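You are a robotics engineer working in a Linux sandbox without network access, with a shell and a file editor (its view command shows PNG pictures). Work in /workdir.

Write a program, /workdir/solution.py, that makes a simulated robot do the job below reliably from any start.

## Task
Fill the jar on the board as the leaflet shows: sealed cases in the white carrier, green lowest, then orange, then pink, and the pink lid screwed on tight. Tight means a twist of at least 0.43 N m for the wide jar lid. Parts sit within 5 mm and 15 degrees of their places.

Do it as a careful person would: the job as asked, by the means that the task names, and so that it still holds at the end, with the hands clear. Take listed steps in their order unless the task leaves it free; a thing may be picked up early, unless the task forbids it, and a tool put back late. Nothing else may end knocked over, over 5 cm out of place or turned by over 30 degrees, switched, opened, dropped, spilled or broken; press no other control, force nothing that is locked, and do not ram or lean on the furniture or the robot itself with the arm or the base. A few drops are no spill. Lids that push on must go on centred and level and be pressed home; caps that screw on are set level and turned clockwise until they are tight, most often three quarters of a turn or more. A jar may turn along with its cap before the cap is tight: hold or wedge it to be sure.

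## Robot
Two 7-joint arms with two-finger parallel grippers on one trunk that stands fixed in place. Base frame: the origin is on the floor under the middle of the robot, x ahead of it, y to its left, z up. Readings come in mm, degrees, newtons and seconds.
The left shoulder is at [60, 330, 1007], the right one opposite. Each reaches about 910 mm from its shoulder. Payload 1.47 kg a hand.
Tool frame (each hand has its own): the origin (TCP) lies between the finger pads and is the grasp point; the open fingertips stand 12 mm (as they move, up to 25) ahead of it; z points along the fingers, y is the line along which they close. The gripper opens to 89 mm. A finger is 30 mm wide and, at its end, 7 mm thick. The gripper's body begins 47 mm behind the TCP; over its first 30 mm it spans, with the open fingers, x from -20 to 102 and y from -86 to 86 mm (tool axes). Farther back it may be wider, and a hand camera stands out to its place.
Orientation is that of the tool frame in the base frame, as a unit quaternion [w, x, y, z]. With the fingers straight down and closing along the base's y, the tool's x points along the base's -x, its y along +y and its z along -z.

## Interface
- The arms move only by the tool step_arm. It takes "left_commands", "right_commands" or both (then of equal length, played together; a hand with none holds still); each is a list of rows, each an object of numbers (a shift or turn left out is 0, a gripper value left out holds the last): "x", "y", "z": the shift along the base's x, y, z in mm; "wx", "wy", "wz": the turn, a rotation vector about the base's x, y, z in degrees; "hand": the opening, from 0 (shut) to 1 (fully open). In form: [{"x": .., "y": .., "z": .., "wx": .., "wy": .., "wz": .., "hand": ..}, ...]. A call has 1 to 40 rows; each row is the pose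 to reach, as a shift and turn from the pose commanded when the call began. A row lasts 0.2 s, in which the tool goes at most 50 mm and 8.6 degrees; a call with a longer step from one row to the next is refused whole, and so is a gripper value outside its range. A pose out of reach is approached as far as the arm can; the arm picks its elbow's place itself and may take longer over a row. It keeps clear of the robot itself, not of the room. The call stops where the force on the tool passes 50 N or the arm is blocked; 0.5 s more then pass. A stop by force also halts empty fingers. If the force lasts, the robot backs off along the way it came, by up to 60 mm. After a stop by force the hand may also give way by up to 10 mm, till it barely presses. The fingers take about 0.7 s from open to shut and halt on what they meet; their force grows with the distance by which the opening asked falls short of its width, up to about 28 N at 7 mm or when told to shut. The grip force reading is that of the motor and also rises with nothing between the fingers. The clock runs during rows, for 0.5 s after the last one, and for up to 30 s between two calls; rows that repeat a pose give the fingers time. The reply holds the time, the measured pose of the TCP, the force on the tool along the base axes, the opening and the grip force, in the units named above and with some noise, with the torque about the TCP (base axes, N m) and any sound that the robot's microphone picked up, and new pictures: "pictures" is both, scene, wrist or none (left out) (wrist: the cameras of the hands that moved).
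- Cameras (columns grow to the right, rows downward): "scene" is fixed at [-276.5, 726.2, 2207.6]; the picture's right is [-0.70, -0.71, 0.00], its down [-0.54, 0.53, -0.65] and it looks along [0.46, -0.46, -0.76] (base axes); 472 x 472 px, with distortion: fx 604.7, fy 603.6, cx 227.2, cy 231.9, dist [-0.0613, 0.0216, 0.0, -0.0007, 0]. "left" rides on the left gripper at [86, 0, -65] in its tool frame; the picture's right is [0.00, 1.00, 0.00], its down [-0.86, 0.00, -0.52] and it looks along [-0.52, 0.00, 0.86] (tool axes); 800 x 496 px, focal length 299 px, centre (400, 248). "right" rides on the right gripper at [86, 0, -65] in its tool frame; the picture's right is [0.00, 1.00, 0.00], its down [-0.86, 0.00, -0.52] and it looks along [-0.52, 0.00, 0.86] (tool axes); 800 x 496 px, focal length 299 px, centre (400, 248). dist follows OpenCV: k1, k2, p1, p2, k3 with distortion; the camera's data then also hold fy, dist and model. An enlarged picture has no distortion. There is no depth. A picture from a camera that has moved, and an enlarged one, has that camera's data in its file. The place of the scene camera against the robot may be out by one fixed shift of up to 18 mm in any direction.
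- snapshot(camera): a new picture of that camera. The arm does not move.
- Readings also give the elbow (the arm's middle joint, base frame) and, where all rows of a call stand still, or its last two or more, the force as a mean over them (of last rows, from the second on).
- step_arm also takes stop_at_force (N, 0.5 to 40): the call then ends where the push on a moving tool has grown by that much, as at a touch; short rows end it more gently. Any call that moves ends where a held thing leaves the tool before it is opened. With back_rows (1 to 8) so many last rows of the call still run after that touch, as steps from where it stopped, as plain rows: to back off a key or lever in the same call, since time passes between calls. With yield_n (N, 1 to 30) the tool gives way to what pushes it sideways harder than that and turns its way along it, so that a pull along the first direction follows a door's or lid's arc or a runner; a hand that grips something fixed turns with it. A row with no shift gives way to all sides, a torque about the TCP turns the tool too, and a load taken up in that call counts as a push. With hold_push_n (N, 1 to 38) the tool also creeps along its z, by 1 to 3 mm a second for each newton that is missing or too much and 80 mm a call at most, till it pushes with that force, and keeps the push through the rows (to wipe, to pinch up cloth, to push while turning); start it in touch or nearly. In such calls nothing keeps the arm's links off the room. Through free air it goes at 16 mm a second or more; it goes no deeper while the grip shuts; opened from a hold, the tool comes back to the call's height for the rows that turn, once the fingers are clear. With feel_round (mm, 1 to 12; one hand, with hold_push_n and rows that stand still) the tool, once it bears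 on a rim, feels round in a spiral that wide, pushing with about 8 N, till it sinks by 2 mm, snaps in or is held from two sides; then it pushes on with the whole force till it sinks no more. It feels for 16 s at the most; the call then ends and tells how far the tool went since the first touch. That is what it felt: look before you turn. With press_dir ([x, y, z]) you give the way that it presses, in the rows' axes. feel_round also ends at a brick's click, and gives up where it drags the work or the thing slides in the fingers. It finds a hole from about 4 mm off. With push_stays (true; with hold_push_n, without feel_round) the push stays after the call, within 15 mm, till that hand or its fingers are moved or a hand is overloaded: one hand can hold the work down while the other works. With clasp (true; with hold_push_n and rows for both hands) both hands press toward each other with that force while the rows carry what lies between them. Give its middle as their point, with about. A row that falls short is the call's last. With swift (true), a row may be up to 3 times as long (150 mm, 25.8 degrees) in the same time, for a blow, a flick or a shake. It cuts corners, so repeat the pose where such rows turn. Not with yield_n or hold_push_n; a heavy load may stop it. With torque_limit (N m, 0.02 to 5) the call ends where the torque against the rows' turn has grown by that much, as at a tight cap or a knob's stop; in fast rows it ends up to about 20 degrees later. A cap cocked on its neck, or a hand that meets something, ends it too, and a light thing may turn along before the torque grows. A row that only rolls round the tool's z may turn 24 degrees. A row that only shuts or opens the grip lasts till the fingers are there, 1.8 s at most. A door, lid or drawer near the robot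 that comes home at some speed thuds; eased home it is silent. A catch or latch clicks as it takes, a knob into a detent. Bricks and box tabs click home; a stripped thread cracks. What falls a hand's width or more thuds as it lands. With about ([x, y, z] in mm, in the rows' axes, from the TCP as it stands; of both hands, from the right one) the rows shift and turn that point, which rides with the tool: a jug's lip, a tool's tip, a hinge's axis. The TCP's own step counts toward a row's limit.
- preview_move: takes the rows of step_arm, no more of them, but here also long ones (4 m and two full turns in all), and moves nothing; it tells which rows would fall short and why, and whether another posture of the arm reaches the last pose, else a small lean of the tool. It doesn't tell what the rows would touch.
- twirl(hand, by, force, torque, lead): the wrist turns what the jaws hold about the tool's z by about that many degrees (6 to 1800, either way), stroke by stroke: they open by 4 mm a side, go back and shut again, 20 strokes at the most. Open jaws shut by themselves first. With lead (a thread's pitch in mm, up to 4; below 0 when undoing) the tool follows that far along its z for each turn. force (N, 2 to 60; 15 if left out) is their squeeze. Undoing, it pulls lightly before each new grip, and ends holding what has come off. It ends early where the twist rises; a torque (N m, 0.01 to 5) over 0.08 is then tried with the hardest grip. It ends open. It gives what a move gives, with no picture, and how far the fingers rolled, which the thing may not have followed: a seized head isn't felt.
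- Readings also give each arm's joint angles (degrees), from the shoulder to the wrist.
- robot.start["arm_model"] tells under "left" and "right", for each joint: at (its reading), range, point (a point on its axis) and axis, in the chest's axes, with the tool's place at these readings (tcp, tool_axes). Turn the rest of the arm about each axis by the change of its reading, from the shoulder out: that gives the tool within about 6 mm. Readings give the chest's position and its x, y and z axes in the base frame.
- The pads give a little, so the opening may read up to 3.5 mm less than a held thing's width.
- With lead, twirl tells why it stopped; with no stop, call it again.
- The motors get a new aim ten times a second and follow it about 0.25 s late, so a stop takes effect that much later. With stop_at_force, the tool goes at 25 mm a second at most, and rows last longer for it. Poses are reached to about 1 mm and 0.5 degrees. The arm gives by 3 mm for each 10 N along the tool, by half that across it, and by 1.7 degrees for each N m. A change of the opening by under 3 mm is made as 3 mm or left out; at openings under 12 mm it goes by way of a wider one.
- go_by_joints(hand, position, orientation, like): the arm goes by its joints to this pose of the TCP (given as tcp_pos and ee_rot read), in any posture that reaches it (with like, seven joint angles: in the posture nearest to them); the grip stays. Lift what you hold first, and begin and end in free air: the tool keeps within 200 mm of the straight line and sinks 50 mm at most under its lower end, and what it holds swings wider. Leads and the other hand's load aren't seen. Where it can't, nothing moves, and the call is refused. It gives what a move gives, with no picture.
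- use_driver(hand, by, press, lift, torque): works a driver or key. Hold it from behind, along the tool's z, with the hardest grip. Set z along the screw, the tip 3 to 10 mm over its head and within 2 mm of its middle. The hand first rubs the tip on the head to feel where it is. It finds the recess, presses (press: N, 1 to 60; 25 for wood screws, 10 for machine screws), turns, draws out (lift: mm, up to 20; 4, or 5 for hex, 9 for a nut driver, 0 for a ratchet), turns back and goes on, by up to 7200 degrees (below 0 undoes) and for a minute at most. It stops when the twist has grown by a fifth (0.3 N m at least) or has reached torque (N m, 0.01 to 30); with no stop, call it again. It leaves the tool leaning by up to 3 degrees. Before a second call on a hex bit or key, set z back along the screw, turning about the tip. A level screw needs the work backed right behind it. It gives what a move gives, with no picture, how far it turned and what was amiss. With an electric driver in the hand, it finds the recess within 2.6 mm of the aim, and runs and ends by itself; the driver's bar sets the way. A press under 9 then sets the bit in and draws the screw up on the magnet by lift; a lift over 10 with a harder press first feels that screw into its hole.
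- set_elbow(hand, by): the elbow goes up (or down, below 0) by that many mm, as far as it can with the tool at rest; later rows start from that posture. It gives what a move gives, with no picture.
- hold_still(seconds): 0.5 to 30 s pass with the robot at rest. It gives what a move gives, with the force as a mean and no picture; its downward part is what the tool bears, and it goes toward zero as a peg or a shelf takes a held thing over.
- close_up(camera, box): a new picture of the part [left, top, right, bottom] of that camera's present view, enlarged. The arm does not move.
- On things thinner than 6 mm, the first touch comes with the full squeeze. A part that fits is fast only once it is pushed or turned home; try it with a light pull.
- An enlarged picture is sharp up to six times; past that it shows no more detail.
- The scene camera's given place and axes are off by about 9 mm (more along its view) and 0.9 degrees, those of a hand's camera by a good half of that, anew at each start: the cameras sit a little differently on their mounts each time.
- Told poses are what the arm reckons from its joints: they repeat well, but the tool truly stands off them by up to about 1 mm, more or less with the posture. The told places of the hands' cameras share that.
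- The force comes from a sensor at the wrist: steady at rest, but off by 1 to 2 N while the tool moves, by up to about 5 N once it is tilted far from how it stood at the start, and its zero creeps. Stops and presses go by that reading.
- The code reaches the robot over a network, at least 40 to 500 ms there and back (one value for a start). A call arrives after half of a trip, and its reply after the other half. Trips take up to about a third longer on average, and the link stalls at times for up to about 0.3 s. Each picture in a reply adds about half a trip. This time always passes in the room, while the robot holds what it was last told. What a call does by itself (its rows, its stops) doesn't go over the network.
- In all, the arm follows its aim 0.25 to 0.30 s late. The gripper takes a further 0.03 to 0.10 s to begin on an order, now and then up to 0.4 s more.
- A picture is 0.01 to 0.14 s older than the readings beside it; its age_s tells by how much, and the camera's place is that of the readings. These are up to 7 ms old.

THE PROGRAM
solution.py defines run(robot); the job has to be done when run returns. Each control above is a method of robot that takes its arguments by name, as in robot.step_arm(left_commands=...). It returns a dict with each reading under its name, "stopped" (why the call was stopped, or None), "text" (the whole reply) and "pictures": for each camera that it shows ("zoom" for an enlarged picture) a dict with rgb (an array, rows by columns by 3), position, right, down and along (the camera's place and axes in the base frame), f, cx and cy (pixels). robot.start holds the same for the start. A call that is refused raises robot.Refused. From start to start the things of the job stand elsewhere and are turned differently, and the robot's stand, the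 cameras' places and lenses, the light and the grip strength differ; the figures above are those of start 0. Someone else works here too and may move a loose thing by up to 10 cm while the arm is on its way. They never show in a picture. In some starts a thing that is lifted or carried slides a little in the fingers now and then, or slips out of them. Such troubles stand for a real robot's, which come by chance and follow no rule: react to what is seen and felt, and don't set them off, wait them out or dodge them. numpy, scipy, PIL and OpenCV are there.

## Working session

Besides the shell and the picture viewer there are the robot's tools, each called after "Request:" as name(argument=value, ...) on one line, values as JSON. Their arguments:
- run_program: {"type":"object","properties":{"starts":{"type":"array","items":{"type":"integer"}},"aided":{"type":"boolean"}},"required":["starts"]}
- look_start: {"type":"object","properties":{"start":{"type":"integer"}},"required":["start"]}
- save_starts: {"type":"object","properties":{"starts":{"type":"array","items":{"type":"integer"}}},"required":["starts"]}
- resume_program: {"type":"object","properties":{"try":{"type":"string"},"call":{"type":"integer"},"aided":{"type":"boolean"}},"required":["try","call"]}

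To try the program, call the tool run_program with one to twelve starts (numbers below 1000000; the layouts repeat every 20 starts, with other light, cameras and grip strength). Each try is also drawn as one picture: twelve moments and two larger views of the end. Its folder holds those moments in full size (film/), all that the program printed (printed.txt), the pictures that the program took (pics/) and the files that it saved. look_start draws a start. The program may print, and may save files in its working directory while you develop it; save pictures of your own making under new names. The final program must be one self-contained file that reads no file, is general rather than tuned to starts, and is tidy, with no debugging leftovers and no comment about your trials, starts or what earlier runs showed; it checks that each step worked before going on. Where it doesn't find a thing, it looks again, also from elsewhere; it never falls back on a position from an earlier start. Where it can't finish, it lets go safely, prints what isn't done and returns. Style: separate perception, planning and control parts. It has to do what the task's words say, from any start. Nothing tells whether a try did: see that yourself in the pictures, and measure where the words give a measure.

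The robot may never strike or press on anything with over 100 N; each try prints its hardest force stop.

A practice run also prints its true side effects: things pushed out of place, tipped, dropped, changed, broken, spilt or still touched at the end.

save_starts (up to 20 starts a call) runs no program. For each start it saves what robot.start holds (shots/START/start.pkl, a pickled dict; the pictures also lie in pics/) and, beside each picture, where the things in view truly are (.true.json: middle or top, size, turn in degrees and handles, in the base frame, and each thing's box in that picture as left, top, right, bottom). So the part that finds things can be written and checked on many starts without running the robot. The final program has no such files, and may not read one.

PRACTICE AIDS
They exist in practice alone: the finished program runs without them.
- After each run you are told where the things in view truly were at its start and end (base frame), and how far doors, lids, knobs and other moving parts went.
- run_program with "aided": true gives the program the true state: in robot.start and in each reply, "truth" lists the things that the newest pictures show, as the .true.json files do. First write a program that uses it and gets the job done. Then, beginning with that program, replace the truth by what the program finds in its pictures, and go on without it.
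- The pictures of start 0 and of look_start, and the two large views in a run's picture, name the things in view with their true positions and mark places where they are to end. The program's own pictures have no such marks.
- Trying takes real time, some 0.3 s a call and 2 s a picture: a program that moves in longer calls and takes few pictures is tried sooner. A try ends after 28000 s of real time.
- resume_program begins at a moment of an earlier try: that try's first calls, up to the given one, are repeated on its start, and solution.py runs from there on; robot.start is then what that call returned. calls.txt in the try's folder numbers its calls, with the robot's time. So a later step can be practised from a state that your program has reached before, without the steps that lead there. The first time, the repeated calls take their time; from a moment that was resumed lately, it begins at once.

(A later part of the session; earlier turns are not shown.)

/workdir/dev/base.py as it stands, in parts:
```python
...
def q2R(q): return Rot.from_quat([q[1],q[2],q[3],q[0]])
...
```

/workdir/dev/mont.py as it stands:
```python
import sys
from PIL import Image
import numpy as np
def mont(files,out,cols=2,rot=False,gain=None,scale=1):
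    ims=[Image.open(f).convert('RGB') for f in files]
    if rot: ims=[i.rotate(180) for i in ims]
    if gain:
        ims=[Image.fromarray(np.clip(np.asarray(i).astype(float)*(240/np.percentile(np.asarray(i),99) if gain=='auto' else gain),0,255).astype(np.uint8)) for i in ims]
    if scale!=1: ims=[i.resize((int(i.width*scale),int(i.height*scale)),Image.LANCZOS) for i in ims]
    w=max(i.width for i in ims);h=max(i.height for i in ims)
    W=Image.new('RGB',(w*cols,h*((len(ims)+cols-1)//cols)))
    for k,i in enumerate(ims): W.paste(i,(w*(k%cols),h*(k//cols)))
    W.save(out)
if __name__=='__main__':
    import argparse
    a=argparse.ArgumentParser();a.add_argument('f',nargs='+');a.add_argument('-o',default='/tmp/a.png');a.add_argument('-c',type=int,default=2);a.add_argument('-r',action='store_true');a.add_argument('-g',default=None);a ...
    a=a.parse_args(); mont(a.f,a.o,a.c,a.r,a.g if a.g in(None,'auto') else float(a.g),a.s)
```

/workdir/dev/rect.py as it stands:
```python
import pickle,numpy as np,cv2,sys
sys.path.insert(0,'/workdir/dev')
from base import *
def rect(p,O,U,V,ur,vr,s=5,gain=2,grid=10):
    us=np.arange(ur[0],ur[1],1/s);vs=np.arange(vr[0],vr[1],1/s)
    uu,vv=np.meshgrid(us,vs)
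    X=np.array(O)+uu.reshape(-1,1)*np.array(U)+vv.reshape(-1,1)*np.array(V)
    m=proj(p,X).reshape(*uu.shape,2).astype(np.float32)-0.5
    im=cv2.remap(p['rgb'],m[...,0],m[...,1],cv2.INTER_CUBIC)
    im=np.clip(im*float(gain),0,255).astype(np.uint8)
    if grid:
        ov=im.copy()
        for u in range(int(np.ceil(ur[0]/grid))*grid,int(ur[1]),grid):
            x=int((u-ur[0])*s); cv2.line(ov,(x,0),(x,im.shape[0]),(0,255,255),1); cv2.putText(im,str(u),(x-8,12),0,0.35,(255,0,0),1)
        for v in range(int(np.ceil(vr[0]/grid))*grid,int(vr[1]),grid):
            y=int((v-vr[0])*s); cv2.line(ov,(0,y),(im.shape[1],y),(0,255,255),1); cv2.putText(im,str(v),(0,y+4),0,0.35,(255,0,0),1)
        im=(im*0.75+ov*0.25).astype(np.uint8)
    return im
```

Request:
run_program(starts=[25,3,35,28,11,14], aided=true)

```text
start 25: the program ran to its end; ended at 156 s after 67 calls; force stops 0; side effects: none; picture: runs/009_start25/film.png
truly, at the start (base frame, mm): case carrier middle [305.0, 60.0, 805.0], turned -60.0 degrees; sealed case middle [496.0, 310.0, 770.0], turned 92.0 degrees; sealed case middle [476.0, 174.0, 770.0], turned -82.0 degrees; sealed case middle [478.0, -43.0, 770.0], turned -89.0 degrees; sealed case middle [284.0, 215.0, 770.0], turned -141.0 degrees; sealed case middle [414.0, 215.0, 770.0], turned -5.0 degrees; sealed case middle [282.0, -201.0, 770.0], turned 58.0 degrees; sealed case middle [378.0, 339.0, 770.0], turned 78.0 degrees; sealed case middle [318.0, -100.0, 770.0], turned 66.0 degrees; sealed case middle [343.0, 192.0, 770.0], turned 0.0 degrees; wide jar lid middle [419.0, -226.0, 781.0], turned -116.0 degrees; wide jar middle [437.0, 60.0, 810.0], turned -90.0 degrees; jar lid middle [605.0, 2.0, 859.0],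 turned -160.0 degrees; jar board middle [377.0, 60.0, 759.0], turned -90.0 degrees; jar leaflet middle [620.0, -275.0, 883.0], turned -90.0 degrees; case lid middle [553.0, 392.0, 769.0], turned to -0.0 degrees (shut 0.0, open 170.0)
truly, at the end (base frame, mm): case carrier middle [305.0, 60.0, 805.0], turned -60.0 degrees; sealed case middle [496.0, 310.0, 770.0], turned 92.0 degrees; sealed case middle [476.0, 174.0, 770.0], turned -82.0 degrees; sealed case middle [478.0, -43.0, 770.0], turned -89.0 degrees; sealed case middle [284.0, 215.0, 770.0], turned -141.0 degrees; sealed case middle [414.0, 215.0, 770.0], turned -5.0 degrees; sealed case middle [282.0, -201.0, 770.0], turned 58.0 degrees; sealed case middle [378.0, 339.0, 770.0], turned 78.0 degrees; sealed case middle [318.0, -100.0, 770.0], turned 66.0 degrees; sealed case middle [343.0, 192.0, 770.0], turned 0.0 degrees; wide jar lid middle [419.0, -226.0, 781.0], turned -116.0 degrees; jar leaflet middle [620.0, -275.0, 883.0], turned -90.0 degrees; case lid middle [553.0, 392.0, 769.0], turned to -0.0 degrees (shut 0.0, open 170.0); spare case middle [553.0, 392.0, 759.0], turned -96.0 degrees; wide jar middle [437.0, 60.0, 810.0], turned -90.0 degrees
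truly, parts that move: case lid turns from 0 (shut) to 170 (open) degrees: -0 at the start, -0 to -0 on the way, -0 at the end; case lid turns from 0 (shut) to 170 (open) degrees: -0 at the start, -0 to -0 on the way, -0 at the end; case lid turns from 0 (shut) to 170 (open) degrees: -0 at the start, -0 to -0 on the way, -0 at the end; case lid turns from 0 (shut) to 170 (open) degrees: -0 at the start, -0 to -0 on the way, -0 at the end
14.6, 4.4, 132.9, 1.2, 61.8, 131.7] None t 87.2 real 4.7
gj right [369.9   0.  933.2] -> [3.706e+02 4.000e-01 9.336e+02] angerr 0.24 like [  39.   14.    0.  105.   16.   82. -146.] got [33.9, 13.8, 5.5, 104.8, 14.4, 81.3, -145.3] None t 94.9 real 9.7
gj right [324.5  -4.  933.2] -> [324.7  -4.3 933.6] angerr 0.27 like [ 57. -17.  -0. 146. -31.  37.  70.] got [54.0, -17.2, 3.2, 146.5, -29.6, 37.0, 68.9] None t 101.4 real 7.4
gj right [437.  60. 930.] -> [437.4  59.9 929.7] angerr 0.16 like [  46.   16.   -0.  103.   -0.   61. -134.] got [45.8, 15.6, 0.1, 103.4, 0.1, 60.9, -134.1] None t 107.5 real 7.4
gj right [437.  60. 930.] -> [437.5  60.  929.6] angerr 0.15 like [ 46.  16.   0. 103.  -0.  61. -14.] got [46.1, 15.7, -0.1, 103.3, 0.0, 61.0, -13.9] None t 112.0 real 4.7
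gj right [437.  60. 930.] -> [437.7  59.7 929.5] angerr 0.15 like [ 46.  16.   0. 103.  -0.  61. 106.] got [48.4, 15.7, -2.8, 103.4, 1.0, 60.9, 105.3] None t 116.5 real 5.6
gj right [305.  60. 930.] -> [305.   59.4 929.7] angerr 0.26 like [ 58.   1.  -0. 123.  -0.  57.  58.] got [50.9, 0.4, 7.0, 122.9, -0.2, 56.5, 58.0] None t 119.6 real 3.1
gj right [305.  60. 930.] -> [305.4  60.2 930.3] angerr 0.35 like [  58.    1.   -0.  123.   -0.   57. -102.] got [47.5, 0.7, 10.2, 122.4, 0.1, 56.9, -102.4] None t 124.9 real 6.6
gj right [ 419. -226.  920.] -> [ 418.9 -225.5  920.4] angerr 0.27 like [  16.  -15.   -0.  141.   -0.   54. -144.] got [16.5, -15.2, -0.1, 140.8, -0.3, 54.2, -143.5] None t 128.7 real 4.7
gj right [ 419. -226.  920.] -> [ 418.6 -225.8  920.4] angerr 0.24 like [ 16. -15.   0. 141.   0.  54. -64.] got [15.8, -15.2, 0.4, 140.8, 0.2, 54.3, -64.0] None t 133.2 real 5.2
grip right 48 48.1 0.1 [-0.1, 0.0, 0.2] 135.9
gj right [478. -43. 890.] -> [477.9 -42.6 890.2] angerr 0.12 like [  34.   12.   -0.  115.   -0.   53. -126.] got [31.8, 11.9, 2.9, 115.5, -0.9, 52.6, -124.8] None t 138.3 real 3.6
gj right [ 282. -201.  890.] -> [ 281.7 -201.1  889.5] angerr 0.23 like [  30.  -39.    0.  164.   -0.   56. -118.] got [30.6, -39.7, -0.3, 164.2, -0.5, 55.3, -117.4] None t 141.7 real 3.6
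gj right [ 318. -100.  890.] -> [317.8 -99.7 889.9] angerr 0.26 like [ 42. -18.  -0. 149.  -0.  49.  66.] got [39.0, -17.8, 2.8, 148.6, 1.0, 49.4, 65.1] None t 147.4 real 6.4
grip right 88.8 88.7 0.2 [-0.1, -0.1, 0.2] 149.9
gj right [ 300 -350 1100] -> [ 300.  -350.3 1099.4] angerr 0.23 like [  -5.  -46.   -0.  132.    0.   93. -160.] got [-1.7, -45.7, -1.9, 132.4, -1.2, 93.2, -158.1] None t 155.5 real 8.2

start 3: the program ran to its end; ended at 118 s after 67 calls; force stops 0; side effects: none; picture: runs/009_start3/film.png
truly, at the start (base frame, mm): case carrier middle [312.0, 87.0, 805.0], turned 89.0 degrees; sealed case middle [501.0, 232.0, 770.0], turned 52.0 degrees; sealed case middle [425.0, 241.0, 770.0], turned -141.0 degrees; sealed case middle [276.0, -55.0, 765.0], turned -79.0 degrees; sealed case middle [413.0, 172.0, 770.0], turned 108.0 degrees; sealed case middle [384.0, -14.0, 770.0], turned -46.0 degrees; sealed case middle [421.0, -88.0, 770.0], turned -178.0 degrees; sealed case middle [478.0, 353.0, 765.0], turned 109.0 degrees; sealed case middle [487.0, -94.0, 770.0], turned 163.0 degrees; sealed case middle [284.0, 194.0, 767.0], turned 125.0 degrees; wide jar lid middle [455.0, -231.0, 780.0], turned 97.0 degrees; wide jar middle [487.0, 60.0, 810.0], turned -90.0 degrees; jar board middle [427.0, 60.0, 759.0], turned -90.0 degrees; jar lid middle [655.0, 2.0, 859.0], turned -160.0 degrees; case lid middle [603.0, 392.0, 769.0], turned to -0.0 degrees (shut 0.0, open 170.0); spare case middle [603.0, 392.0, 759.0], turned -96.0 degrees
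truly, at the end (base frame, mm): case carrier middle [312.0, 87.0, 805.0], turned 89.0 degrees; sealed case middle [501.0, 232.0, 770.0], turned 52.0 degrees; sealed case middle [425.0, 241.0, 770.0], turned -141.0 degrees; sealed case middle [276.0, -55.0, 765.0], turned -79.0 degrees; sealed case middle [413.0, 172.0, 770.0], turned 108.0 degrees; sealed case middle [384.0, -14.0, 770.0], turned -46.0 degrees; sealed case middle [421.0, -88.0, 770.0], turned -178.0 degrees; sealed case middle [478.0, 353.0, 765.0], turned 109.0 degrees; sealed case middle [487.0, -94.0, 770.0], turned 163.0 degrees; sealed case middle [284.0, 194.0, 767.0], turned 125.0 degrees; wide jar lid middle [455.0, -231.0, 780.0], turned 97.0 degrees
truly, parts that move: case lid turns from 0 (shut) to 170 (open) degrees: -0 at the start, -0 to -0 on the way, -0 at the end; case lid turns from 0 (shut) to 170 (open) degrees: -0 at the start, -0 to -0 on the way, -0 at the end; case lid turns from 0 (shut) to 170 (open) degrees: -0 at the start, -0 to -0 on the way, -0 at the end; case lid turns from 0 (shut) to 170 (open) degrees: -0 at the start, -0 to -0 on the way, -0 at the end
. 126.  -0.  62. 128.] got [38.7, -7.0, -0.4, 125.4, -0.2, 61.8, 128.3] None t 63.0 real 3.8
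gj right [419.9   0.  933.2] -> [ 4.203e+02 -3.000e-01  9.336e+02] angerr 0.04 like [  36.   21.    0.   94.   14.   86. -148.] got [31.2, 21.5, 5.1, 93.9, 12.7, 85.3, -147.1] None t 69.8 real 9.2
gj right [374.5  -4.  933.2] -> [375.1  -4.4 932.9] angerr 0.13 like [ 51. -11.   0. 142. -30.  34.  63.] got [48.0, -11.4, 2.6, 141.7, -28.7, 33.8, 62.5] None t 75.4 real 7.0
gj right [487.  60. 930.] -> [487.6  59.7 929.9] angerr 0.23 like [  42.   22.   -0.   94.   -0.   64. -138.] got [38.8, 22.7, 4.1, 93.3, -1.6, 64.2, -136.7] None t 80.8 real 6.8
gj right [487.  60. 930.] -> [487.1  60.1 930.1] angerr 0.26 like [ 42.  22.   0.  94.  -0.  64. -18.] got [42.3, 22.6, 0.0, 93.4, 0.2, 64.1, -17.7] None t 84.6 real 5.3
gj right [487.  60. 930.] -> [487.7  59.8 930.2] angerr 0.20 like [ 42.  22.   0.  94.  -0.  64. 102.] got [44.1, 22.6, -2.2, 93.5, 1.0, 64.0, 101.8] None t 88.5 real 4.5
gj right [312.  87. 930.] -> [311.5  86.6 930.1] angerr 0.34 like [ 59.   5.   0. 117.  -0.  58.  59.] got [56.2, 5.3, 2.7, 117.0, -0.5, 57.5, 59.4] None t 90.8 real 3.6
gj right [312.  87. 930.] -> [312.5  87.2 929.6] angerr 0.20 like [  59.    5.   -0.  117.   -0.   58. -101.] got [55.3, 5.5, 3.6, 116.8, -0.3, 57.6, -100.8] None t 95.5 real 6.3
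gj right [ 455. -231.  920.] -> [ 455.3 -229.3  919.7] angerr 0.04 like [  14.   -9.   -0.  134.   -0.   54. -146.] got [14.1, -8.5, 0.1, 134.3, 0.0, 54.1, -145.8] None t 98.7 real 4.6
gj right [ 455. -231.  920.] -> [ 454.9 -230.7  919.7] angerr 0.18 like [ 14.  -9.   0. 134.  -0.  54. -66.] got [8.6, -8.6, 5.3, 134.5, 1.0, 54.0, -66.6] None t 102.5 real 5.1
grip right 48 48.8 0.2 [-0.2, 0.1, 0.3] 104.4
gj right [276. -55. 890.] -> [275.9 -55.1 890.3] angerr 0.30 like [  52.  -17.    0.  148.   -0.   49. -139.] got [50.9, -17.2, 1.0, 148.1, 0.4, 48.9, -139.6] None t 106.7 real 3.5
gj right [384. -14. 890.] -> [384.7 -14.2 890. ] angerr 0.05 like [ 44.   2.  -0. 128.   0.  50.   0.] got [40.0, 2.4, 4.3, 127.5, -0.2, 50.1, 0.3] None t 111.0 real 6.0
gj right [421. -88. 890.] -> [420.8 -88.4 890.1] angerr 0.11 like [ 34.  -1.   0. 131.   0.  49. -58.] got [33.6, -0.9, 0.1, 131.5, 0.0, 49.4, -58.3] None t 113.7 real 3.6
grip right 88.8 88.7 0.0 [-0.2, 0.1, 0.2] 115.5
gj right [ 300 -350 1100] -> [ 299.6 -350.1 1100.3] angerr 0.41 like [  -5.  -46.   -0.  132.   -0.   93. -160.] got [-1.8, -45.7, -1.9, 132.2, -1.1, 93.4, -158.0] None t 118.3 real 4.3

start 35: the program crashed; ended at 5 s after 4 calls; force stops 0; side effects: none; picture: runs/009_start35/film.png
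truly, at the start (base frame, mm): case carrier middle [505.0, 10.0, 805.0], turned -60.0 degrees; sealed case middle [657.0, 286.0, 770.0], turned -116.0 degrees; sealed case middle [461.0, 187.0, 770.0], turned -95.0 degrees; sealed case middle [530.0, -122.0, 770.0], turned -144.0 degrees; sealed case middle [708.0, 220.0, 770.0], turned 144.0 degrees; sealed case middle [594.0, -105.0, 770.0], turned 132.0 degrees; sealed case middle [431.0, -230.0, 766.0], turned -113.0 degrees; sealed case middle [724.0, 135.0, 765.0], turned 13.0 degrees; sealed case middle [691.0, -129.0, 770.0], turned -98.0 degrees; sealed case middle [572.0, 190.0, 770.0], turned -175.0 degrees; wide jar lid middle [625.0, -261.0, 782.0], turned -118.0 degrees; jar board middle [577.0, 10.0, 759.0], turned -90.0 degrees; wide jar middle [637.0, 10.0, 810.0], turned -90.0 degrees
truly, at the end (base frame, mm): case carrier middle [505.0, 10.0, 805.0], turned -60.0 degrees; sealed case middle [657.0, 286.0, 770.0], turned -116.0 degrees; sealed case middle [461.0, 187.0, 770.0], turned -95.0 degrees; sealed case middle [530.0, -122.0, 770.0], turned -144.0 degrees; sealed case middle [708.0, 220.0, 770.0], turned 144.0 degrees; sealed case middle [594.0, -105.0, 770.0], turned 132.0 degrees; sealed case middle [431.0, -230.0, 766.0], turned -113.0 degrees; sealed case middle [724.0, 135.0, 765.0], turned 13.0 degrees; sealed case middle [691.0, -129.0, 770.0], turned -98.0 degrees; sealed case middle [572.0, 190.0, 770.0], turned -175.0 degrees; wide jar lid middle [625.0, -261.0, 782.0], turned -118.0 degrees
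gj left [ 330  170 1100] -> [ 329.6  170.1 1100.4] angerr 0.11 like [  31.  -31.    0.  124.   -0.   87. -149.] got [31.8, -31.5, -0.8, 124.0, -0.4, 87.5, -148.9] None t 1.5 real 2.6
gj right [ 330 -170 1100] -> [ 330.2 -169.9 1099.8] angerr 0.32 like [  31.  -31.    0.  124.   -0.   87. -149.] got [31.6, -31.4, -0.7, 124.0, -0.3, 87.3, -149.2] None t 3.5 real 3.1
Traceback (most recent call last):
  File "solution.py", line 106, in run
    J=np.array(get('wide jar')[0]['centre'][:2]); C=np.array(get('case carrier')[0]['centre'][:2]); L=np.array(get('wide jar lid')[0]['centre'][:2]); B=J-[60,0]
               ~~~~~~~~~~~~~~~^^^
IndexError: list index out of range

start 28: the program ran to its end; ended at 145 s after 67 calls; force stops 0; side effects: none; picture: runs/009_start28/film.png
truly, at the start (base frame, mm): case carrier middle [266.0, -9.0, 805.0], turned -5.0 degrees; sealed case middle [229.0, 153.0, 765.0], turned 177.0 degrees; sealed case middle [355.0, 163.0, 770.0], turned 99.0 degrees; sealed case middle [268.0, -136.0, 770.0], turned 77.0 degrees; sealed case middle [330.0, 259.0, 770.0], turned 129.0 degrees; sealed case middle [430.0, 173.0, 770.0], turned -156.0 degrees; sealed case middle [302.0, -230.0, 770.0], turned -93.0 degrees; sealed case middle [457.0, 266.0, 770.0], turned -38.0 degrees; sealed case middle [247.0, -254.0, 770.0], turned 120.0 degrees; sealed case middle [524.0, 201.0, 766.0], turned -42.0 degrees; wide jar lid middle [420.0, -203.0, 782.0], turned -19.0 degrees; wide jar middle [437.0, 10.0, 810.0], turned -90.0 degrees; jar lid middle [605.0, -48.0, 859.0], turned -160.0 degrees; jar board middle [377.0, 10.0, 759.0], turned -90.0 degrees; knobbed jar middle [605.0, -48.0, 800.0], turned -160.0 degrees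; jar leaflet middle [620.0, -325.0, 883.0], turned -90.0 degrees
truly, at the end (base frame, mm): case carrier middle [266.0, -9.0, 805.0], turned -5.0 degrees; sealed case middle [229.0, 153.0, 765.0], turned 177.0 degrees; sealed case middle [355.0, 163.0, 770.0], turned 99.0 degrees; sealed case middle [268.0, -136.0, 770.0], turned 77.0 degrees; sealed case middle [330.0, 259.0, 770.0], turned 129.0 degrees; sealed case middle [430.0, 173.0, 770.0], turned -156.0 degrees; sealed case middle [302.0, -230.0, 770.0], turned -93.0 degrees; sealed case middle [457.0, 266.0, 770.0], turned -38.0 degrees; sealed case middle [247.0, -254.0, 770.0], turned 120.0 degrees; sealed case middle [524.0, 201.0, 766.0], turned -42.0 degrees; wide jar lid middle [420.0, -203.0, 782.0], turned -19.0 degrees; jar leaflet middle [620.0, -325.0, 883.0], turned -90.0 degrees; case lid middle [553.0, 342.0, 769.0], turned to -0.0 degrees (shut 0.0, open 170.0); spare case middle [553.0, 342.0, 759.0], turned -96.0 degrees; sorting tray middle [580.0, 380.0, 761.0], turned -88.0 degrees; case lid middle [605.0, 335.0, 769.0], turned to -0.0 degrees (shut 0.0, open 170.0)
truly, parts that move: case lid turns from 0 (shut) to 170 (open) degrees: -0 at the start, -0 to -0 on the way, -0 at the end; case lid turns from 0 (shut) to 170 (open) degrees: -0 at the start, -0 to -0 on the way, -0 at the end; case lid turns from 0 (shut) to 170 (open) degrees: -0 at the start, -0 to -0 on the way, -0 at the end; case lid turns from 0 (shut) to 170 (open) degrees: -0 at the start, -0 to -0 on the way, -0 at the end
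  62. 127.] got [34.3, -21.3, 2.4, 138.9, 0.9, 62.3, 126.0] None t 81.1 real 4.3
gj right [369.9 -50.  933.2] -> [370.3 -50.  933.5] angerr 0.33 like [  34.    8.    0.  112.   14.   81. -150.] got [34.3, 8.1, 0.2, 112.0, 13.8, 81.0, -150.2] None t 88.6 real 10.4
gj right [324.5 -54.  933.2] -> [324.6 -54.3 933.3] angerr 0.15 like [ 52. -26.  -0. 154. -29.  36.  63.] got [49.7, -26.5, 2.5, 154.6, -26.7, 35.8, 61.8] None t 94.9 real 7.8
gj right [437.  10. 930.] -> [436.8   9.5 930.3] angerr 0.26 like [  42.    9.    0.  112.    0.   59. -138.] got [41.8, 9.0, 0.2, 112.2, 0.2, 58.6, -138.0] None t 101.0 real 7.2
gj right [437.  10. 930.] -> [436.6   9.8 930.1] angerr 0.15 like [ 42.   9.  -0. 112.   0.  59. -18.] got [41.1, 9.0, 1.0, 112.2, -0.3, 58.7, -17.8] None t 105.4 real 5.4
gj right [437.  10. 930.] -> [436.3  10.  930.1] angerr 0.30 like [ 42.   9.   0. 112.   0.  59. 102.] got [41.2, 9.0, 1.0, 112.3, -0.3, 58.6, 102.2] None t 110.0 real 6.1
gj right [266.  -9. 930.] -> [265.6  -9.3 930.4] angerr 0.16 like [ 57. -14.  -0. 138.  -0.  56.  57.] got [54.4, -14.5, 2.8, 138.4, 0.8, 56.1, 56.8] None t 113.0 real 4.0
gj right [266.  -9. 930.] -> [265.7  -9.1 930.1] angerr 0.23 like [  57.  -14.    0.  138.   -0.   56. -103.] got [58.1, -14.4, -0.8, 138.3, -0.1, 56.2, -102.5] None t 118.3 real 6.7
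gj right [ 420. -203.  920.] -> [ 420.  -202.6  920. ] angerr 0.23 like [  19.  -14.   -0.  139.   -0.   54. -141.] got [20.3, -13.4, -0.8, 139.1, -0.2, 54.5, -140.4] None t 122.0 real 4.6
gj right [ 420. -203.  920.] -> [ 419.7 -202.4  920. ] angerr 0.12 like [ 19. -13.   0. 139.   0.  54. -61.] got [16.9, -13.5, 2.5, 139.2, 0.8, 54.4, -61.3] None t 126.4 real 5.0
grip right 48 47.7 0.0 [0.3, 0.1, 0.3] 129.0
gj right [ 268. -136.  890.] -> [ 267.8 -135.8  889.7] angerr 0.26 like [ 43. -32.   0. 159.  -0.  53.  56.] got [41.5, -32.0, 1.8, 159.4, 0.9, 52.6, 55.5] None t 132.4 real 5.2
gj right [ 302. -230.  890.] -> [ 301.6 -230.2  890.1] angerr 0.15 like [ 22. -38.  -0. 163.  -0.  55.  25.] got [21.8, -38.0, 0.7, 163.0, 0.4, 55.1, 25.2] None t 135.2 real 3.4
gj right [ 247. -254.  890.] -> [ 246.7 -254.1  890.1] angerr 0.26 like [ 22. -57.  -0. 172.  -0.  65.  -8.] got [22.0, -57.2, -0.2, 172.0, 0.1, 65.2, -8.2] None t 137.9 real 3.1
grip right 88.8 88.4 0.1 [0.4, -0.1, 0.3] 140.5
gj right [ 300 -350 1100] -> [ 300.2 -349.6 1100.3] angerr 0.12 like [  -5.  -46.   -0.  132.   -0.   93. -160.] got [-1.6, -45.5, -1.8, 132.1, -1.3, 93.4, -158.0] None t 144.5 real 6.1

start 11: the program crashed; ended at 4 s after 4 calls; force stops 0; side effects: none; picture: runs/009_start11/film.png
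truly, at the start (base frame, mm): case carrier middle [556.0, -18.0, 805.0], turned 176.0 degrees; sealed case middle [704.0, 228.0, 770.0], turned 156.0 degrees; sealed case middle [609.0, 230.0, 770.0], turned -113.0 degrees; sealed case middle [512.0, -241.0, 770.0], turned -80.0 degrees; sealed case middle [591.0, 80.0, 770.0], turned 96.0 degrees; sealed case middle [648.0, 102.0, 770.0], turned -104.0 degrees; sealed case middle [493.0, -159.0, 770.0], turned -164.0 degrees; sealed case middle [482.0, 111.0, 766.0], turned 90.0 degrees; sealed case middle [737.0, 66.0, 770.0], turned -82.0 degrees; sealed case middle [713.0, 145.0, 770.0], turned -165.0 degrees; wide jar lid middle [676.0, -208.0, 782.0], turned -63.0 degrees; jar board middle [627.0, -40.0, 759.0], turned -90.0 degrees; wide jar middle [687.0, -40.0, 810.0], turned -90.0 degrees
truly, at the end (base frame, mm): case carrier middle [556.0, -18.0, 805.0], turned 176.0 degrees; sealed case middle [704.0, 228.0, 770.0], turned 156.0 degrees; sealed case middle [609.0, 230.0, 770.0], turned -113.0 degrees; sealed case middle [512.0, -241.0, 770.0], turned -80.0 degrees; sealed case middle [591.0, 80.0, 770.0], turned 96.0 degrees; sealed case middle [648.0, 102.0, 770.0], turned -104.0 degrees; sealed case middle [493.0, -159.0, 770.0], turned -164.0 degrees; sealed case middle [482.0, 111.0, 766.0], turned 90.0 degrees; sealed case middle [737.0, 66.0, 770.0], turned -82.0 degrees; sealed case middle [713.0, 145.0, 770.0], turned -165.0 degrees; wide jar lid middle [676.0, -208.0, 782.0], turned -63.0 degrees
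gj right [ 330 -170 1100] -> [ 329.9 -170.2 1100.2] angerr 0.20 like [  31.  -31.    0.  124.    0.   87. -149.] got [31.6, -31.5, -0.7, 124.0, -0.3, 87.4, -149.1] None t 1.9 real 3.2
gj left [ 330  170 1100] -> [ 330.1  170.  1100.5] angerr 0.28 like [  31.  -31.    0.  124.    0.   87. -149.] got [31.9, -31.3, -0.8, 123.8, -0.6, 87.5, -148.6] None t 3.0 real 1.9
Traceback (most recent call last):
  File "solution.py", line 106, in run
    J=np.array(get('wide jar')[0]['centre'][:2]); C=np.array(get('case carrier')[0]['centre'][:2]); L=np.array(get('wide jar lid')[0]['centre'][:2]); B=J-[60,0]
               ~~~~~~~~~~~~~~~^^^
IndexError: list index out of range

start 14: the program ran to its end; ended at 114 s after 65 calls; force stops 0; side effects: none; picture: runs/009_start14/film.png
truly, at the start (base frame, mm): case carrier middle [305.0, 60.0, 805.0], turned -60.0 degrees; sealed case middle [359.0, 245.0, 770.0], turned -53.0 degrees; sealed case middle [233.0, 313.0, 767.0], turned -37.0 degrees; sealed case middle [244.0, -159.0, 770.0], turned -103.0 degrees; sealed case middle [267.0, 239.0, 770.0], turned -120.0 degrees; sealed case middle [462.0, 194.0, 770.0], turned 177.0 degrees; sealed case middle [349.0, -233.0, 765.0], turned 63.0 degrees; sealed case middle [331.0, 332.0, 770.0], turned 22.0 degrees; sealed case middle [302.0, -50.0, 770.0], turned -98.0 degrees; sealed case middle [524.0, 260.0, 766.0], turned -24.0 degrees; wide jar lid middle [435.0, -125.0, 782.0], turned -90.0 degrees; jar lid middle [605.0, 2.0, 859.0], turned -160.0 degrees; wide jar middle [437.0, 60.0, 810.0], turned -90.0 degrees; jar board middle [377.0, 60.0, 759.0], turned -90.0 degrees; knobbed jar middle [605.0, 2.0, 800.0], turned -160.0 degrees;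 jar leaflet middle [620.0, -275.0, 883.0], turned -90.0 degrees
truly, at the end (base frame, mm): case carrier middle [305.0, 60.0, 805.0], turned -60.0 degrees; sealed case middle [359.0, 245.0, 770.0], turned -53.0 degrees; sealed case middle [233.0, 313.0, 767.0], turned -37.0 degrees; sealed case middle [244.0, -159.0, 770.0], turned -103.0 degrees; sealed case middle [267.0, 239.0, 770.0], turned -120.0 degrees; sealed case middle [462.0, 194.0, 770.0], turned 177.0 degrees; sealed case middle [349.0, -233.0, 765.0], turned 63.0 degrees; sealed case middle [331.0, 332.0, 770.0], turned 22.0 degrees; sealed case middle [302.0, -50.0, 770.0], turned -98.0 degrees; sealed case middle [524.0, 260.0, 766.0], turned -24.0 degrees; wide jar lid middle [435.0, -125.0, 782.0], turned -90.0 degrees; jar leaflet middle [620.0, -275.0, 883.0], turned -90.0 degrees; case lid middle [553.0, 392.0, 769.0], turned to -0.0 degrees (shut 0.0, open 170.0); spare case middle [553.0, 392.0, 759.0], turned -96.0 degrees; case lid middle [554.0, 472.0, 769.0], turned to -0.0 degrees (shut 0.0, open 170.0); wide jar middle [437.0, 60.0, 810.0], turned -90.0 degrees
truly, parts that move: case lid turns from 0 (shut) to 170 (open) degrees: -0 at the start, -0 to -0 on the way, -0 at the end; case lid turns from 0 (shut) to 170 (open) degrees: -0 at the start, -0 to -0 on the way, -0 at the end; case lid turns from 0 (shut) to 170 (open) degrees: -0 at the start, -0 to -0 on the way, -0 at the end; case lid turns from 0 (shut) to 170 (open) degrees: -0 at the start, -0 to -0 on the way, -0 at the end
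ot [37.7, -14.8, 4.8, 133.2, 1.3, 61.5, 131.5] None t 59.5 real 4.1
gj right [369.9   0.  933.2] -> [ 3.704e+02 -5.000e-01  9.329e+02] angerr 0.24 like [  39.   14.    0.  105.   16.   82. -146.] got [33.6, 13.7, 5.7, 105.0, 14.4, 81.2, -145.2] None t 66.4 real 9.3
gj right [324.5  -4.  933.2] -> [324.6  -4.1 933.4] angerr 0.15 like [ 57. -17.  -0. 146. -31.  37.  70.] got [52.6, -17.3, 4.4, 146.6, -28.6, 36.6, 68.2] None t 72.1 real 8.0
gj right [437.  60. 930.] -> [437.2  60.  929.8] angerr 0.26 like [  46.   16.   -0.  103.   -0.   61. -134.] got [45.8, 15.7, 0.3, 103.3, -0.2, 61.1, -134.0] None t 77.5 real 7.1
gj right [437.  60. 930.] -> [437.7  59.5 929.6] angerr 0.19 like [ 46.  16.   0. 103.  -0.  61. -14.] got [46.1, 15.7, -0.3, 103.2, 0.2, 61.2, -14.2] None t 81.3 real 4.8
gj right [437.  60. 930.] -> [437.5  59.7 929.5] angerr 0.15 like [ 46.  16.   0. 103.  -0.  61. 106.] got [47.3, 15.5, -1.6, 103.6, 0.6, 60.7, 105.4] None t 85.1 real 5.3
gj right [305.  60. 930.] -> [305.3  59.8 929.9] angerr 0.26 like [ 58.   1.  -0. 123.  -0.  57.  58.] got [49.7, 0.6, 8.0, 122.6, 0.1, 56.9, 57.7] None t 87.5 real 3.1
gj right [305.  60. 930.] -> [305.7  59.7 930.1] angerr 0.12 like [  58.    1.   -0.  123.   -0.   57. -102.] got [46.5, 0.6, 11.3, 122.5, -0.2, 56.9, -102.1] None t 92.2 real 5.5
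gj right [ 435. -125.  920.] -> [ 434.5 -123.9  919.7] angerr 0.12 like [  29.   -5.    0.  130.    0.   54. -131.] got [31.6, -4.7, -2.6, 130.4, -0.3, 54.4, -130.9] None t 95.0 real 4.0
gj right [ 435. -125.  920.] -> [ 435.2 -125.   919.8] angerr 0.12 like [ 29.  -5.   0. 130.  -0.  54. -51.] got [27.6, -4.6, 1.0, 130.3, 0.1, 54.5, -51.5] None t 98.9 real 5.0
grip right 48 47.6 0.1 [-0.3, 0.2, -0.2] 100.9
gj right [ 349. -233.  890.] -> [ 348.9 -233.4  890.4] angerr 0.29 like [ 19. -27.  -0. 156.   0.  51.  46.] got [17.3, -26.9, 1.2, 155.8, 0.8, 51.3, 45.0] None t 103.7 real 4.4
gj right [ 244. -159.  890.] -> [ 243.6 -159.   889.9] angerr 0.22 like [ 43. -41.   0. 165.   0.  56.  56.] got [41.5, -41.3, 1.5, 164.9, 1.2, 56.2, 55.0] None t 105.6 real 2.6
gj right [302. -50. 890.] -> [302.1 -49.6 890.2] angerr 0.36 like [  49.  -13.    0.  144.    0.   49. -123.] got [50.4, -12.8, -1.3, 143.9, -0.3, 49.1, -122.5] None t 110.6 real 7.2
grip right 88.8 88.8 0.1 [-0.3, 0.2, -0.4] 112.5
gj right [ 300 -350 1100] -> [ 299.8 -350.3 1100.1] angerr 0.31 like [  -5.  -46.   -0.  132.   -0.   93. -160.] got [-1.7, -45.7, -1.9, 132.3, -1.2, 93.3, -158.3] None t 114.3 real 3.8
```

```bash
cd /workdir; ls runs; for d in runs/008*  runs/009* runs/01*; do ls -l --time-style=full-iso $d/solution.py $d/calls.txt | cut -c30-; grep -E "no reach|refused" $d/printed.txt | cut -c1-200; done
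```

```text
002_start1
003_start1
004_start1
005_start1
006_start1
007_start1
009_start11
009_start14
009_start25
009_start28
009_start3
009_start35
 1970-01-01 00:00:00.000000000 +0000 runs/009_start11/calls.txt
 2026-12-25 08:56:06.727078736 +0000 runs/009_start11/solution.py
 1970-01-01 00:00:00.000000000 +0000 runs/009_start14/calls.txt
 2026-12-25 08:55:11.980266010 +0000 runs/009_start14/solution.py
no reach left [233.0, 313.0, 890]
 1970-01-01 00:00:00.000000000 +0000 runs/009_start25/calls.txt
 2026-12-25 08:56:04.418083755 +0000 runs/009_start25/solution.py
 1970-01-01 00:00:00.000000000 +0000 runs/009_start28/calls.txt
 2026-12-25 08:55:05.375834658 +0000 runs/009_start28/solution.py
 1970-01-01 00:00:00.000000000 +0000 runs/009_start3/calls.txt
 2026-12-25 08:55:11.302290626 +0000 runs/009_start3/solution.py
 1970-01-01 00:00:00.000000000 +0000 runs/009_start35/calls.txt
 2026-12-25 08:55:07.778075778 +0000 runs/009_start35/solution.pyls: cannot access 'runs/008*/solution.py': No such file or directory
ls: cannot access 'runs/008*/calls.txt': No such file or directory
grep: runs/008*/printed.txt: No such file or directory
ls: cannot access 'runs/01*/solution.py': No such file or directory
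ls: cannot access 'runs/01*/calls.txt': No such file or directory
grep: runs/01*/printed.txt: No such file or directory
```

```bash
cd /workdir; cat > dev/ba.py <<'EOF'
import sys,glob; sys.path.insert(0,'/workdir/dev')
from base import *
import cv2, itertools
from scipy.optimize import least_squares
np.set_printoptions(suppress=True,precision=2,linewidth=150)
def camRt(p):
    return Rot.from_matrix(np.c_[p['right'],p['down'],p['along']]).as_matrix(),np.array(p['position'],float)
def corr(p,x):
    R,t=camRt(p); return R@Rot.from_rotvec(x[3:6],degrees=True).as_matrix(), t+R@x[:3]
def run(d,h):
    P=[pickle.load(open(f,'rb')) for f in sorted(glob.glob(f'{d}/{h}_ba*.pkl')+glob.glob(f'{d}/{h}_s*.pkl'))]
    sift=cv2.SIFT_create(4000,contrastThreshold=0.012); F=[]
    for p in P:
        g=cv2.cvtColor(p['rgb'],cv2.COLOR_RGB2GRAY).astype(np.float32); g=np.clip(255*(g/np.percentile(g,97))**0.7,0,255).astype(np.uint8)
        k,ds=sift.detectAndCompute(g,None); F.append((np.array([a.pt for a in k])+0.25,ds))
    M=[]
    for i,j in itertools.combinations(range(len(P)),2):
        m=[a for a,b in cv2.BFMatcher().knnMatch(F[i][1],F[j][1],k=2) if a.distance<0.75*b.distance]
        if m: M.append((i,j,F[i][0][[a.queryIdx for a in m]],F[j][0][[a.trainIdx for a in m]]))
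    def res(x):
        out=[]
        for i,j,a,b in M:
            (Ri,ti),(Rj,tj)=corr(P[i],x),corr(P[j],x); f=298.6*(1+(x[6]/100 if len(x)>6 else 0))
            ra=np.c_[(a-[400,248])/f,np.ones(len(a))]@Ri.T; rb=np.c_[(b-[400,248])/f,np.ones(len(b))]@Rj.T
            base=(tj-ti)/np.linalg.norm(tj-ti); na=np.cross(base,ra); nb=np.cross(base,rb)
            e=(na*rb).sum(1); out.append(f*e/np.sqrt((((na@Rj)[:,:2])**2).sum(1)+(((nb@Ri)[:,:2])**2).sum(1)))
        return np.concatenate(out)
    x=np.zeros(6)
    for s in (5,2,0.7,0.4): x=least_squares(res,x,loss='cauchy',f_scale=s).x
    r=res(x); o=least_squares(res,np.r_[x,0],loss='cauchy',f_scale=0.4).x
    print(d,h,x,'n',len(r),(np.abs(r)<1).sum(),'med',np.median(np.abs(r[np.abs(r)<2])).round(2),'withf',o)
    return x
if __name__=='__main__':
    out={}
    for d in sys.argv[1:]:
        for h in('left','right'): out[d,h]=run(d,h)
    pickle.dump(out,open('/workdir/dev/ba.pkl','wb'))
EOF
python3 dev/ba.py runs/009_start{25,3,28,14}
python3 - <<'EOF'
import sys; sys.path.insert(0,'/workdir/dev')
from base import *
np.set_printoptions(suppress=True,precision=4,linewidth=150)
for n in ['left_ba0','left_ba3','right_ba1','right_ba5','right_fing']:
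    p=pickle.load(open(f'/workdir/runs/009_start3/{n}.pkl','rb'));h=p['cam']
    R=q2R(p[h+'_q']).as_matrix(); print(R.T@(p['position']-p[h+'_p']),R.T@p['right'],R.T@p['along'],p['f'],p['cx'],p['cy'],p['rgb'].shape)
EOF
python3 dev/mont.py runs/009_start{25,3,28,14}/right_fing.png -g 3 -o /tmp/a.png
```

```text
runs/009_start25 left [ 4.49 -0.95  8.92 -0.24  0.27  0.1 ] n 1947 404 med 0.38 withf [ 4.54 -1.22  9.49 -0.28  0.27  0.11 -0.3 ]
runs/009_start25 right [-3.04 -1.75 -0.28  0.   -0.44 -0.42] n 2787 712 med 0.3 withf [-3.02 -1.76 -0.42 -0.   -0.44 -0.41  0.05]
runs/009_start3 left [-0.61  1.8  -2.41 -0.06  0.87 -0.05] n 2692 687 med 0.4 withf [-0.61  1.83 -2.09 -0.06  0.87 -0.03 -0.22]
runs/009_start3 right [-0.59  3.76 -2.62  0.08 -0.17  0.28] n 2616 652 med 0.45 withf [-0.5   3.82 -1.71  0.11 -0.2   0.29 -0.38]
runs/009_start28 left [-0.4   4.71 -1.46  0.12 -0.32  0.4 ] n 2774 651 med 0.36 withf [-0.41  4.82 -1.95  0.14 -0.32  0.38  0.17]
runs/009_start28 right [ 2.75  1.24 -0.93  0.18 -0.07  0.67] n 2452 904 med 0.32 withf [ 2.75  1.24 -0.58  0.19 -0.07  0.66 -0.14]
runs/009_start14 left [ 3.58 -3.63 -2.53  0.31  0.57 -0.5 ] n 2301 455 med 0.37 withf [ 3.66 -3.59 -2.67  0.32  0.56 -0.49  0.07]
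runs/009_start14 right [ 1.07 -6.02 -7.16 -0.57  0.41  0.01] n 2669 679 med 0.32 withf [ 1.09 -5.96 -6.49 -0.55  0.41  0.   -0.2 ]
[ 85.5696   0.5017 -64.8705] [-0.0011  1.      0.001 ] [-0.5163 -0.0015  0.8564] 298.6 400.0 248.0 (496, 800, 3)
[ 86.7081   0.6919 -65.0218] [-0.0006  1.      0.0008] [-0.5166 -0.001   0.8562] 298.6 400.0 248.0 (496, 800, 3)
[ 85.8746   0.2859 -64.6681] [0.001  1.     0.0002] [-0.5162  0.0003  0.8564] 298.6 400.0 248.0 (496, 800, 3)
[ 86.6244   0.3329 -64.6233] [-0.0003  1.      0.0009] [-0.5186 -0.0009  0.8551] 298.6 400.0 248.0 (496, 800, 3)
[ 85.7619  -0.5172 -64.7552] [ 0.0002  1.     -0.0018] [-0.5158  0.0017  0.8566] 497.7 400.0 82.7 (496, 800, 3)
```

View /tmp/a.png

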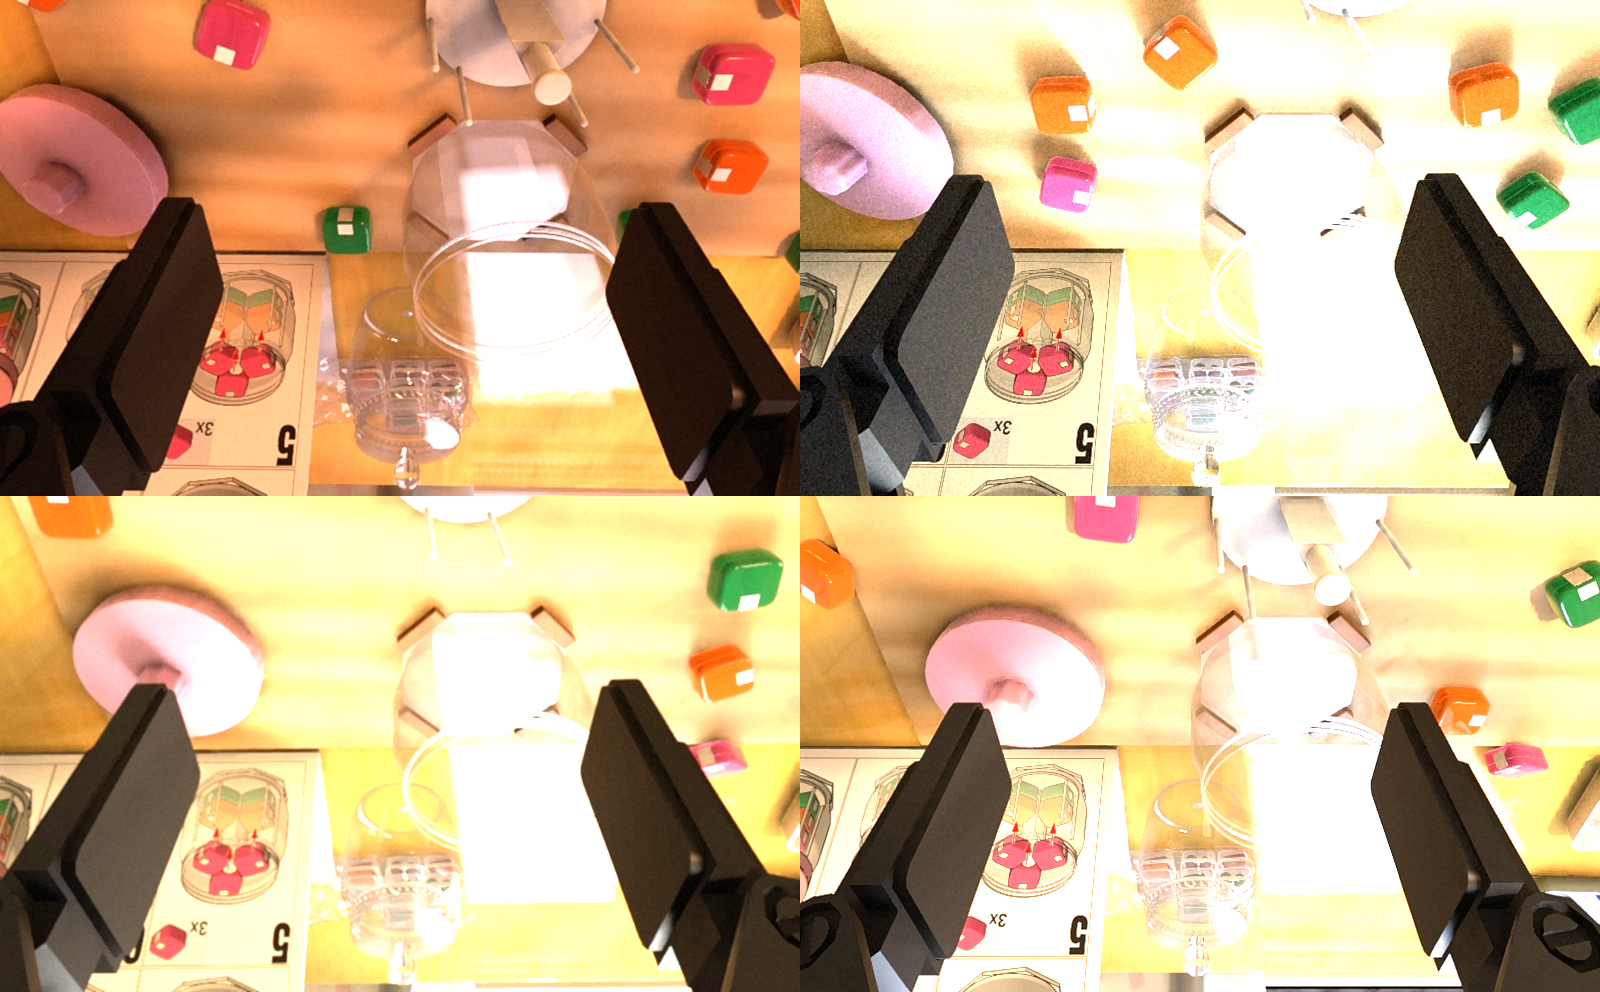

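```bash
cd /workdir; python3 - <<'EOF'
import sys; sys.path.insert(0,'/workdir/dev')
from base import *
np.set_printoptions(suppress=True,precision=4,linewidth=150)
A=[]
for s in range(40):
    d=pickle.load(open(f'/workdir/shots/{s}/start.pkl','rb'))
    for h in('left','right'):
        p=d['pictures'][h];R=q2R(d[h+'_ee_rot']).as_matrix(); A.append(np.r_[R.T@(p['position']-d[h+'_tcp_pos']),R.T@p['right'],R.T@p['along']])
print(np.mean(A,0),np.std(A,0))
from rect import rect
import cv2
ba=pickle.load(open('dev/ba.pkl','rb'))
ims=[]
for s in (28,3):
    p=pickle.load(open(f'runs/009_start{s}/right_fing.pkl','rb'))
    im=np.clip(p['rgb'].astype(float)/255,0,1)**0.5*330
    ims.append(cv2.resize(np.clip(im,0,255).astype(np.uint8)[160:496,0:280],None,fx=3,fy=3,interpolation=cv2.INTER_CUBIC))
Image.fromarray(np.hstack(ims)).save('/tmp/a.png')
EOF
python3 dev/mont.py runs/009_start25/left_s0.png runs/009_start25/right_s1.png runs/009_start3/right_s0.png runs/009_start3/left_s1.png runs/009_start11/left_s0.png runs/009_start28/right_s1.png -g auto -o /tmp/b.png
```

```text
[ 86.3357  -0.0606 -64.808    0.0003   1.      -0.0004  -0.5173   0.0005   0.8558] [0.5642 0.3917 0.3037 0.0011 0.     0.001  0.0007 0.0011 0.0004]
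```

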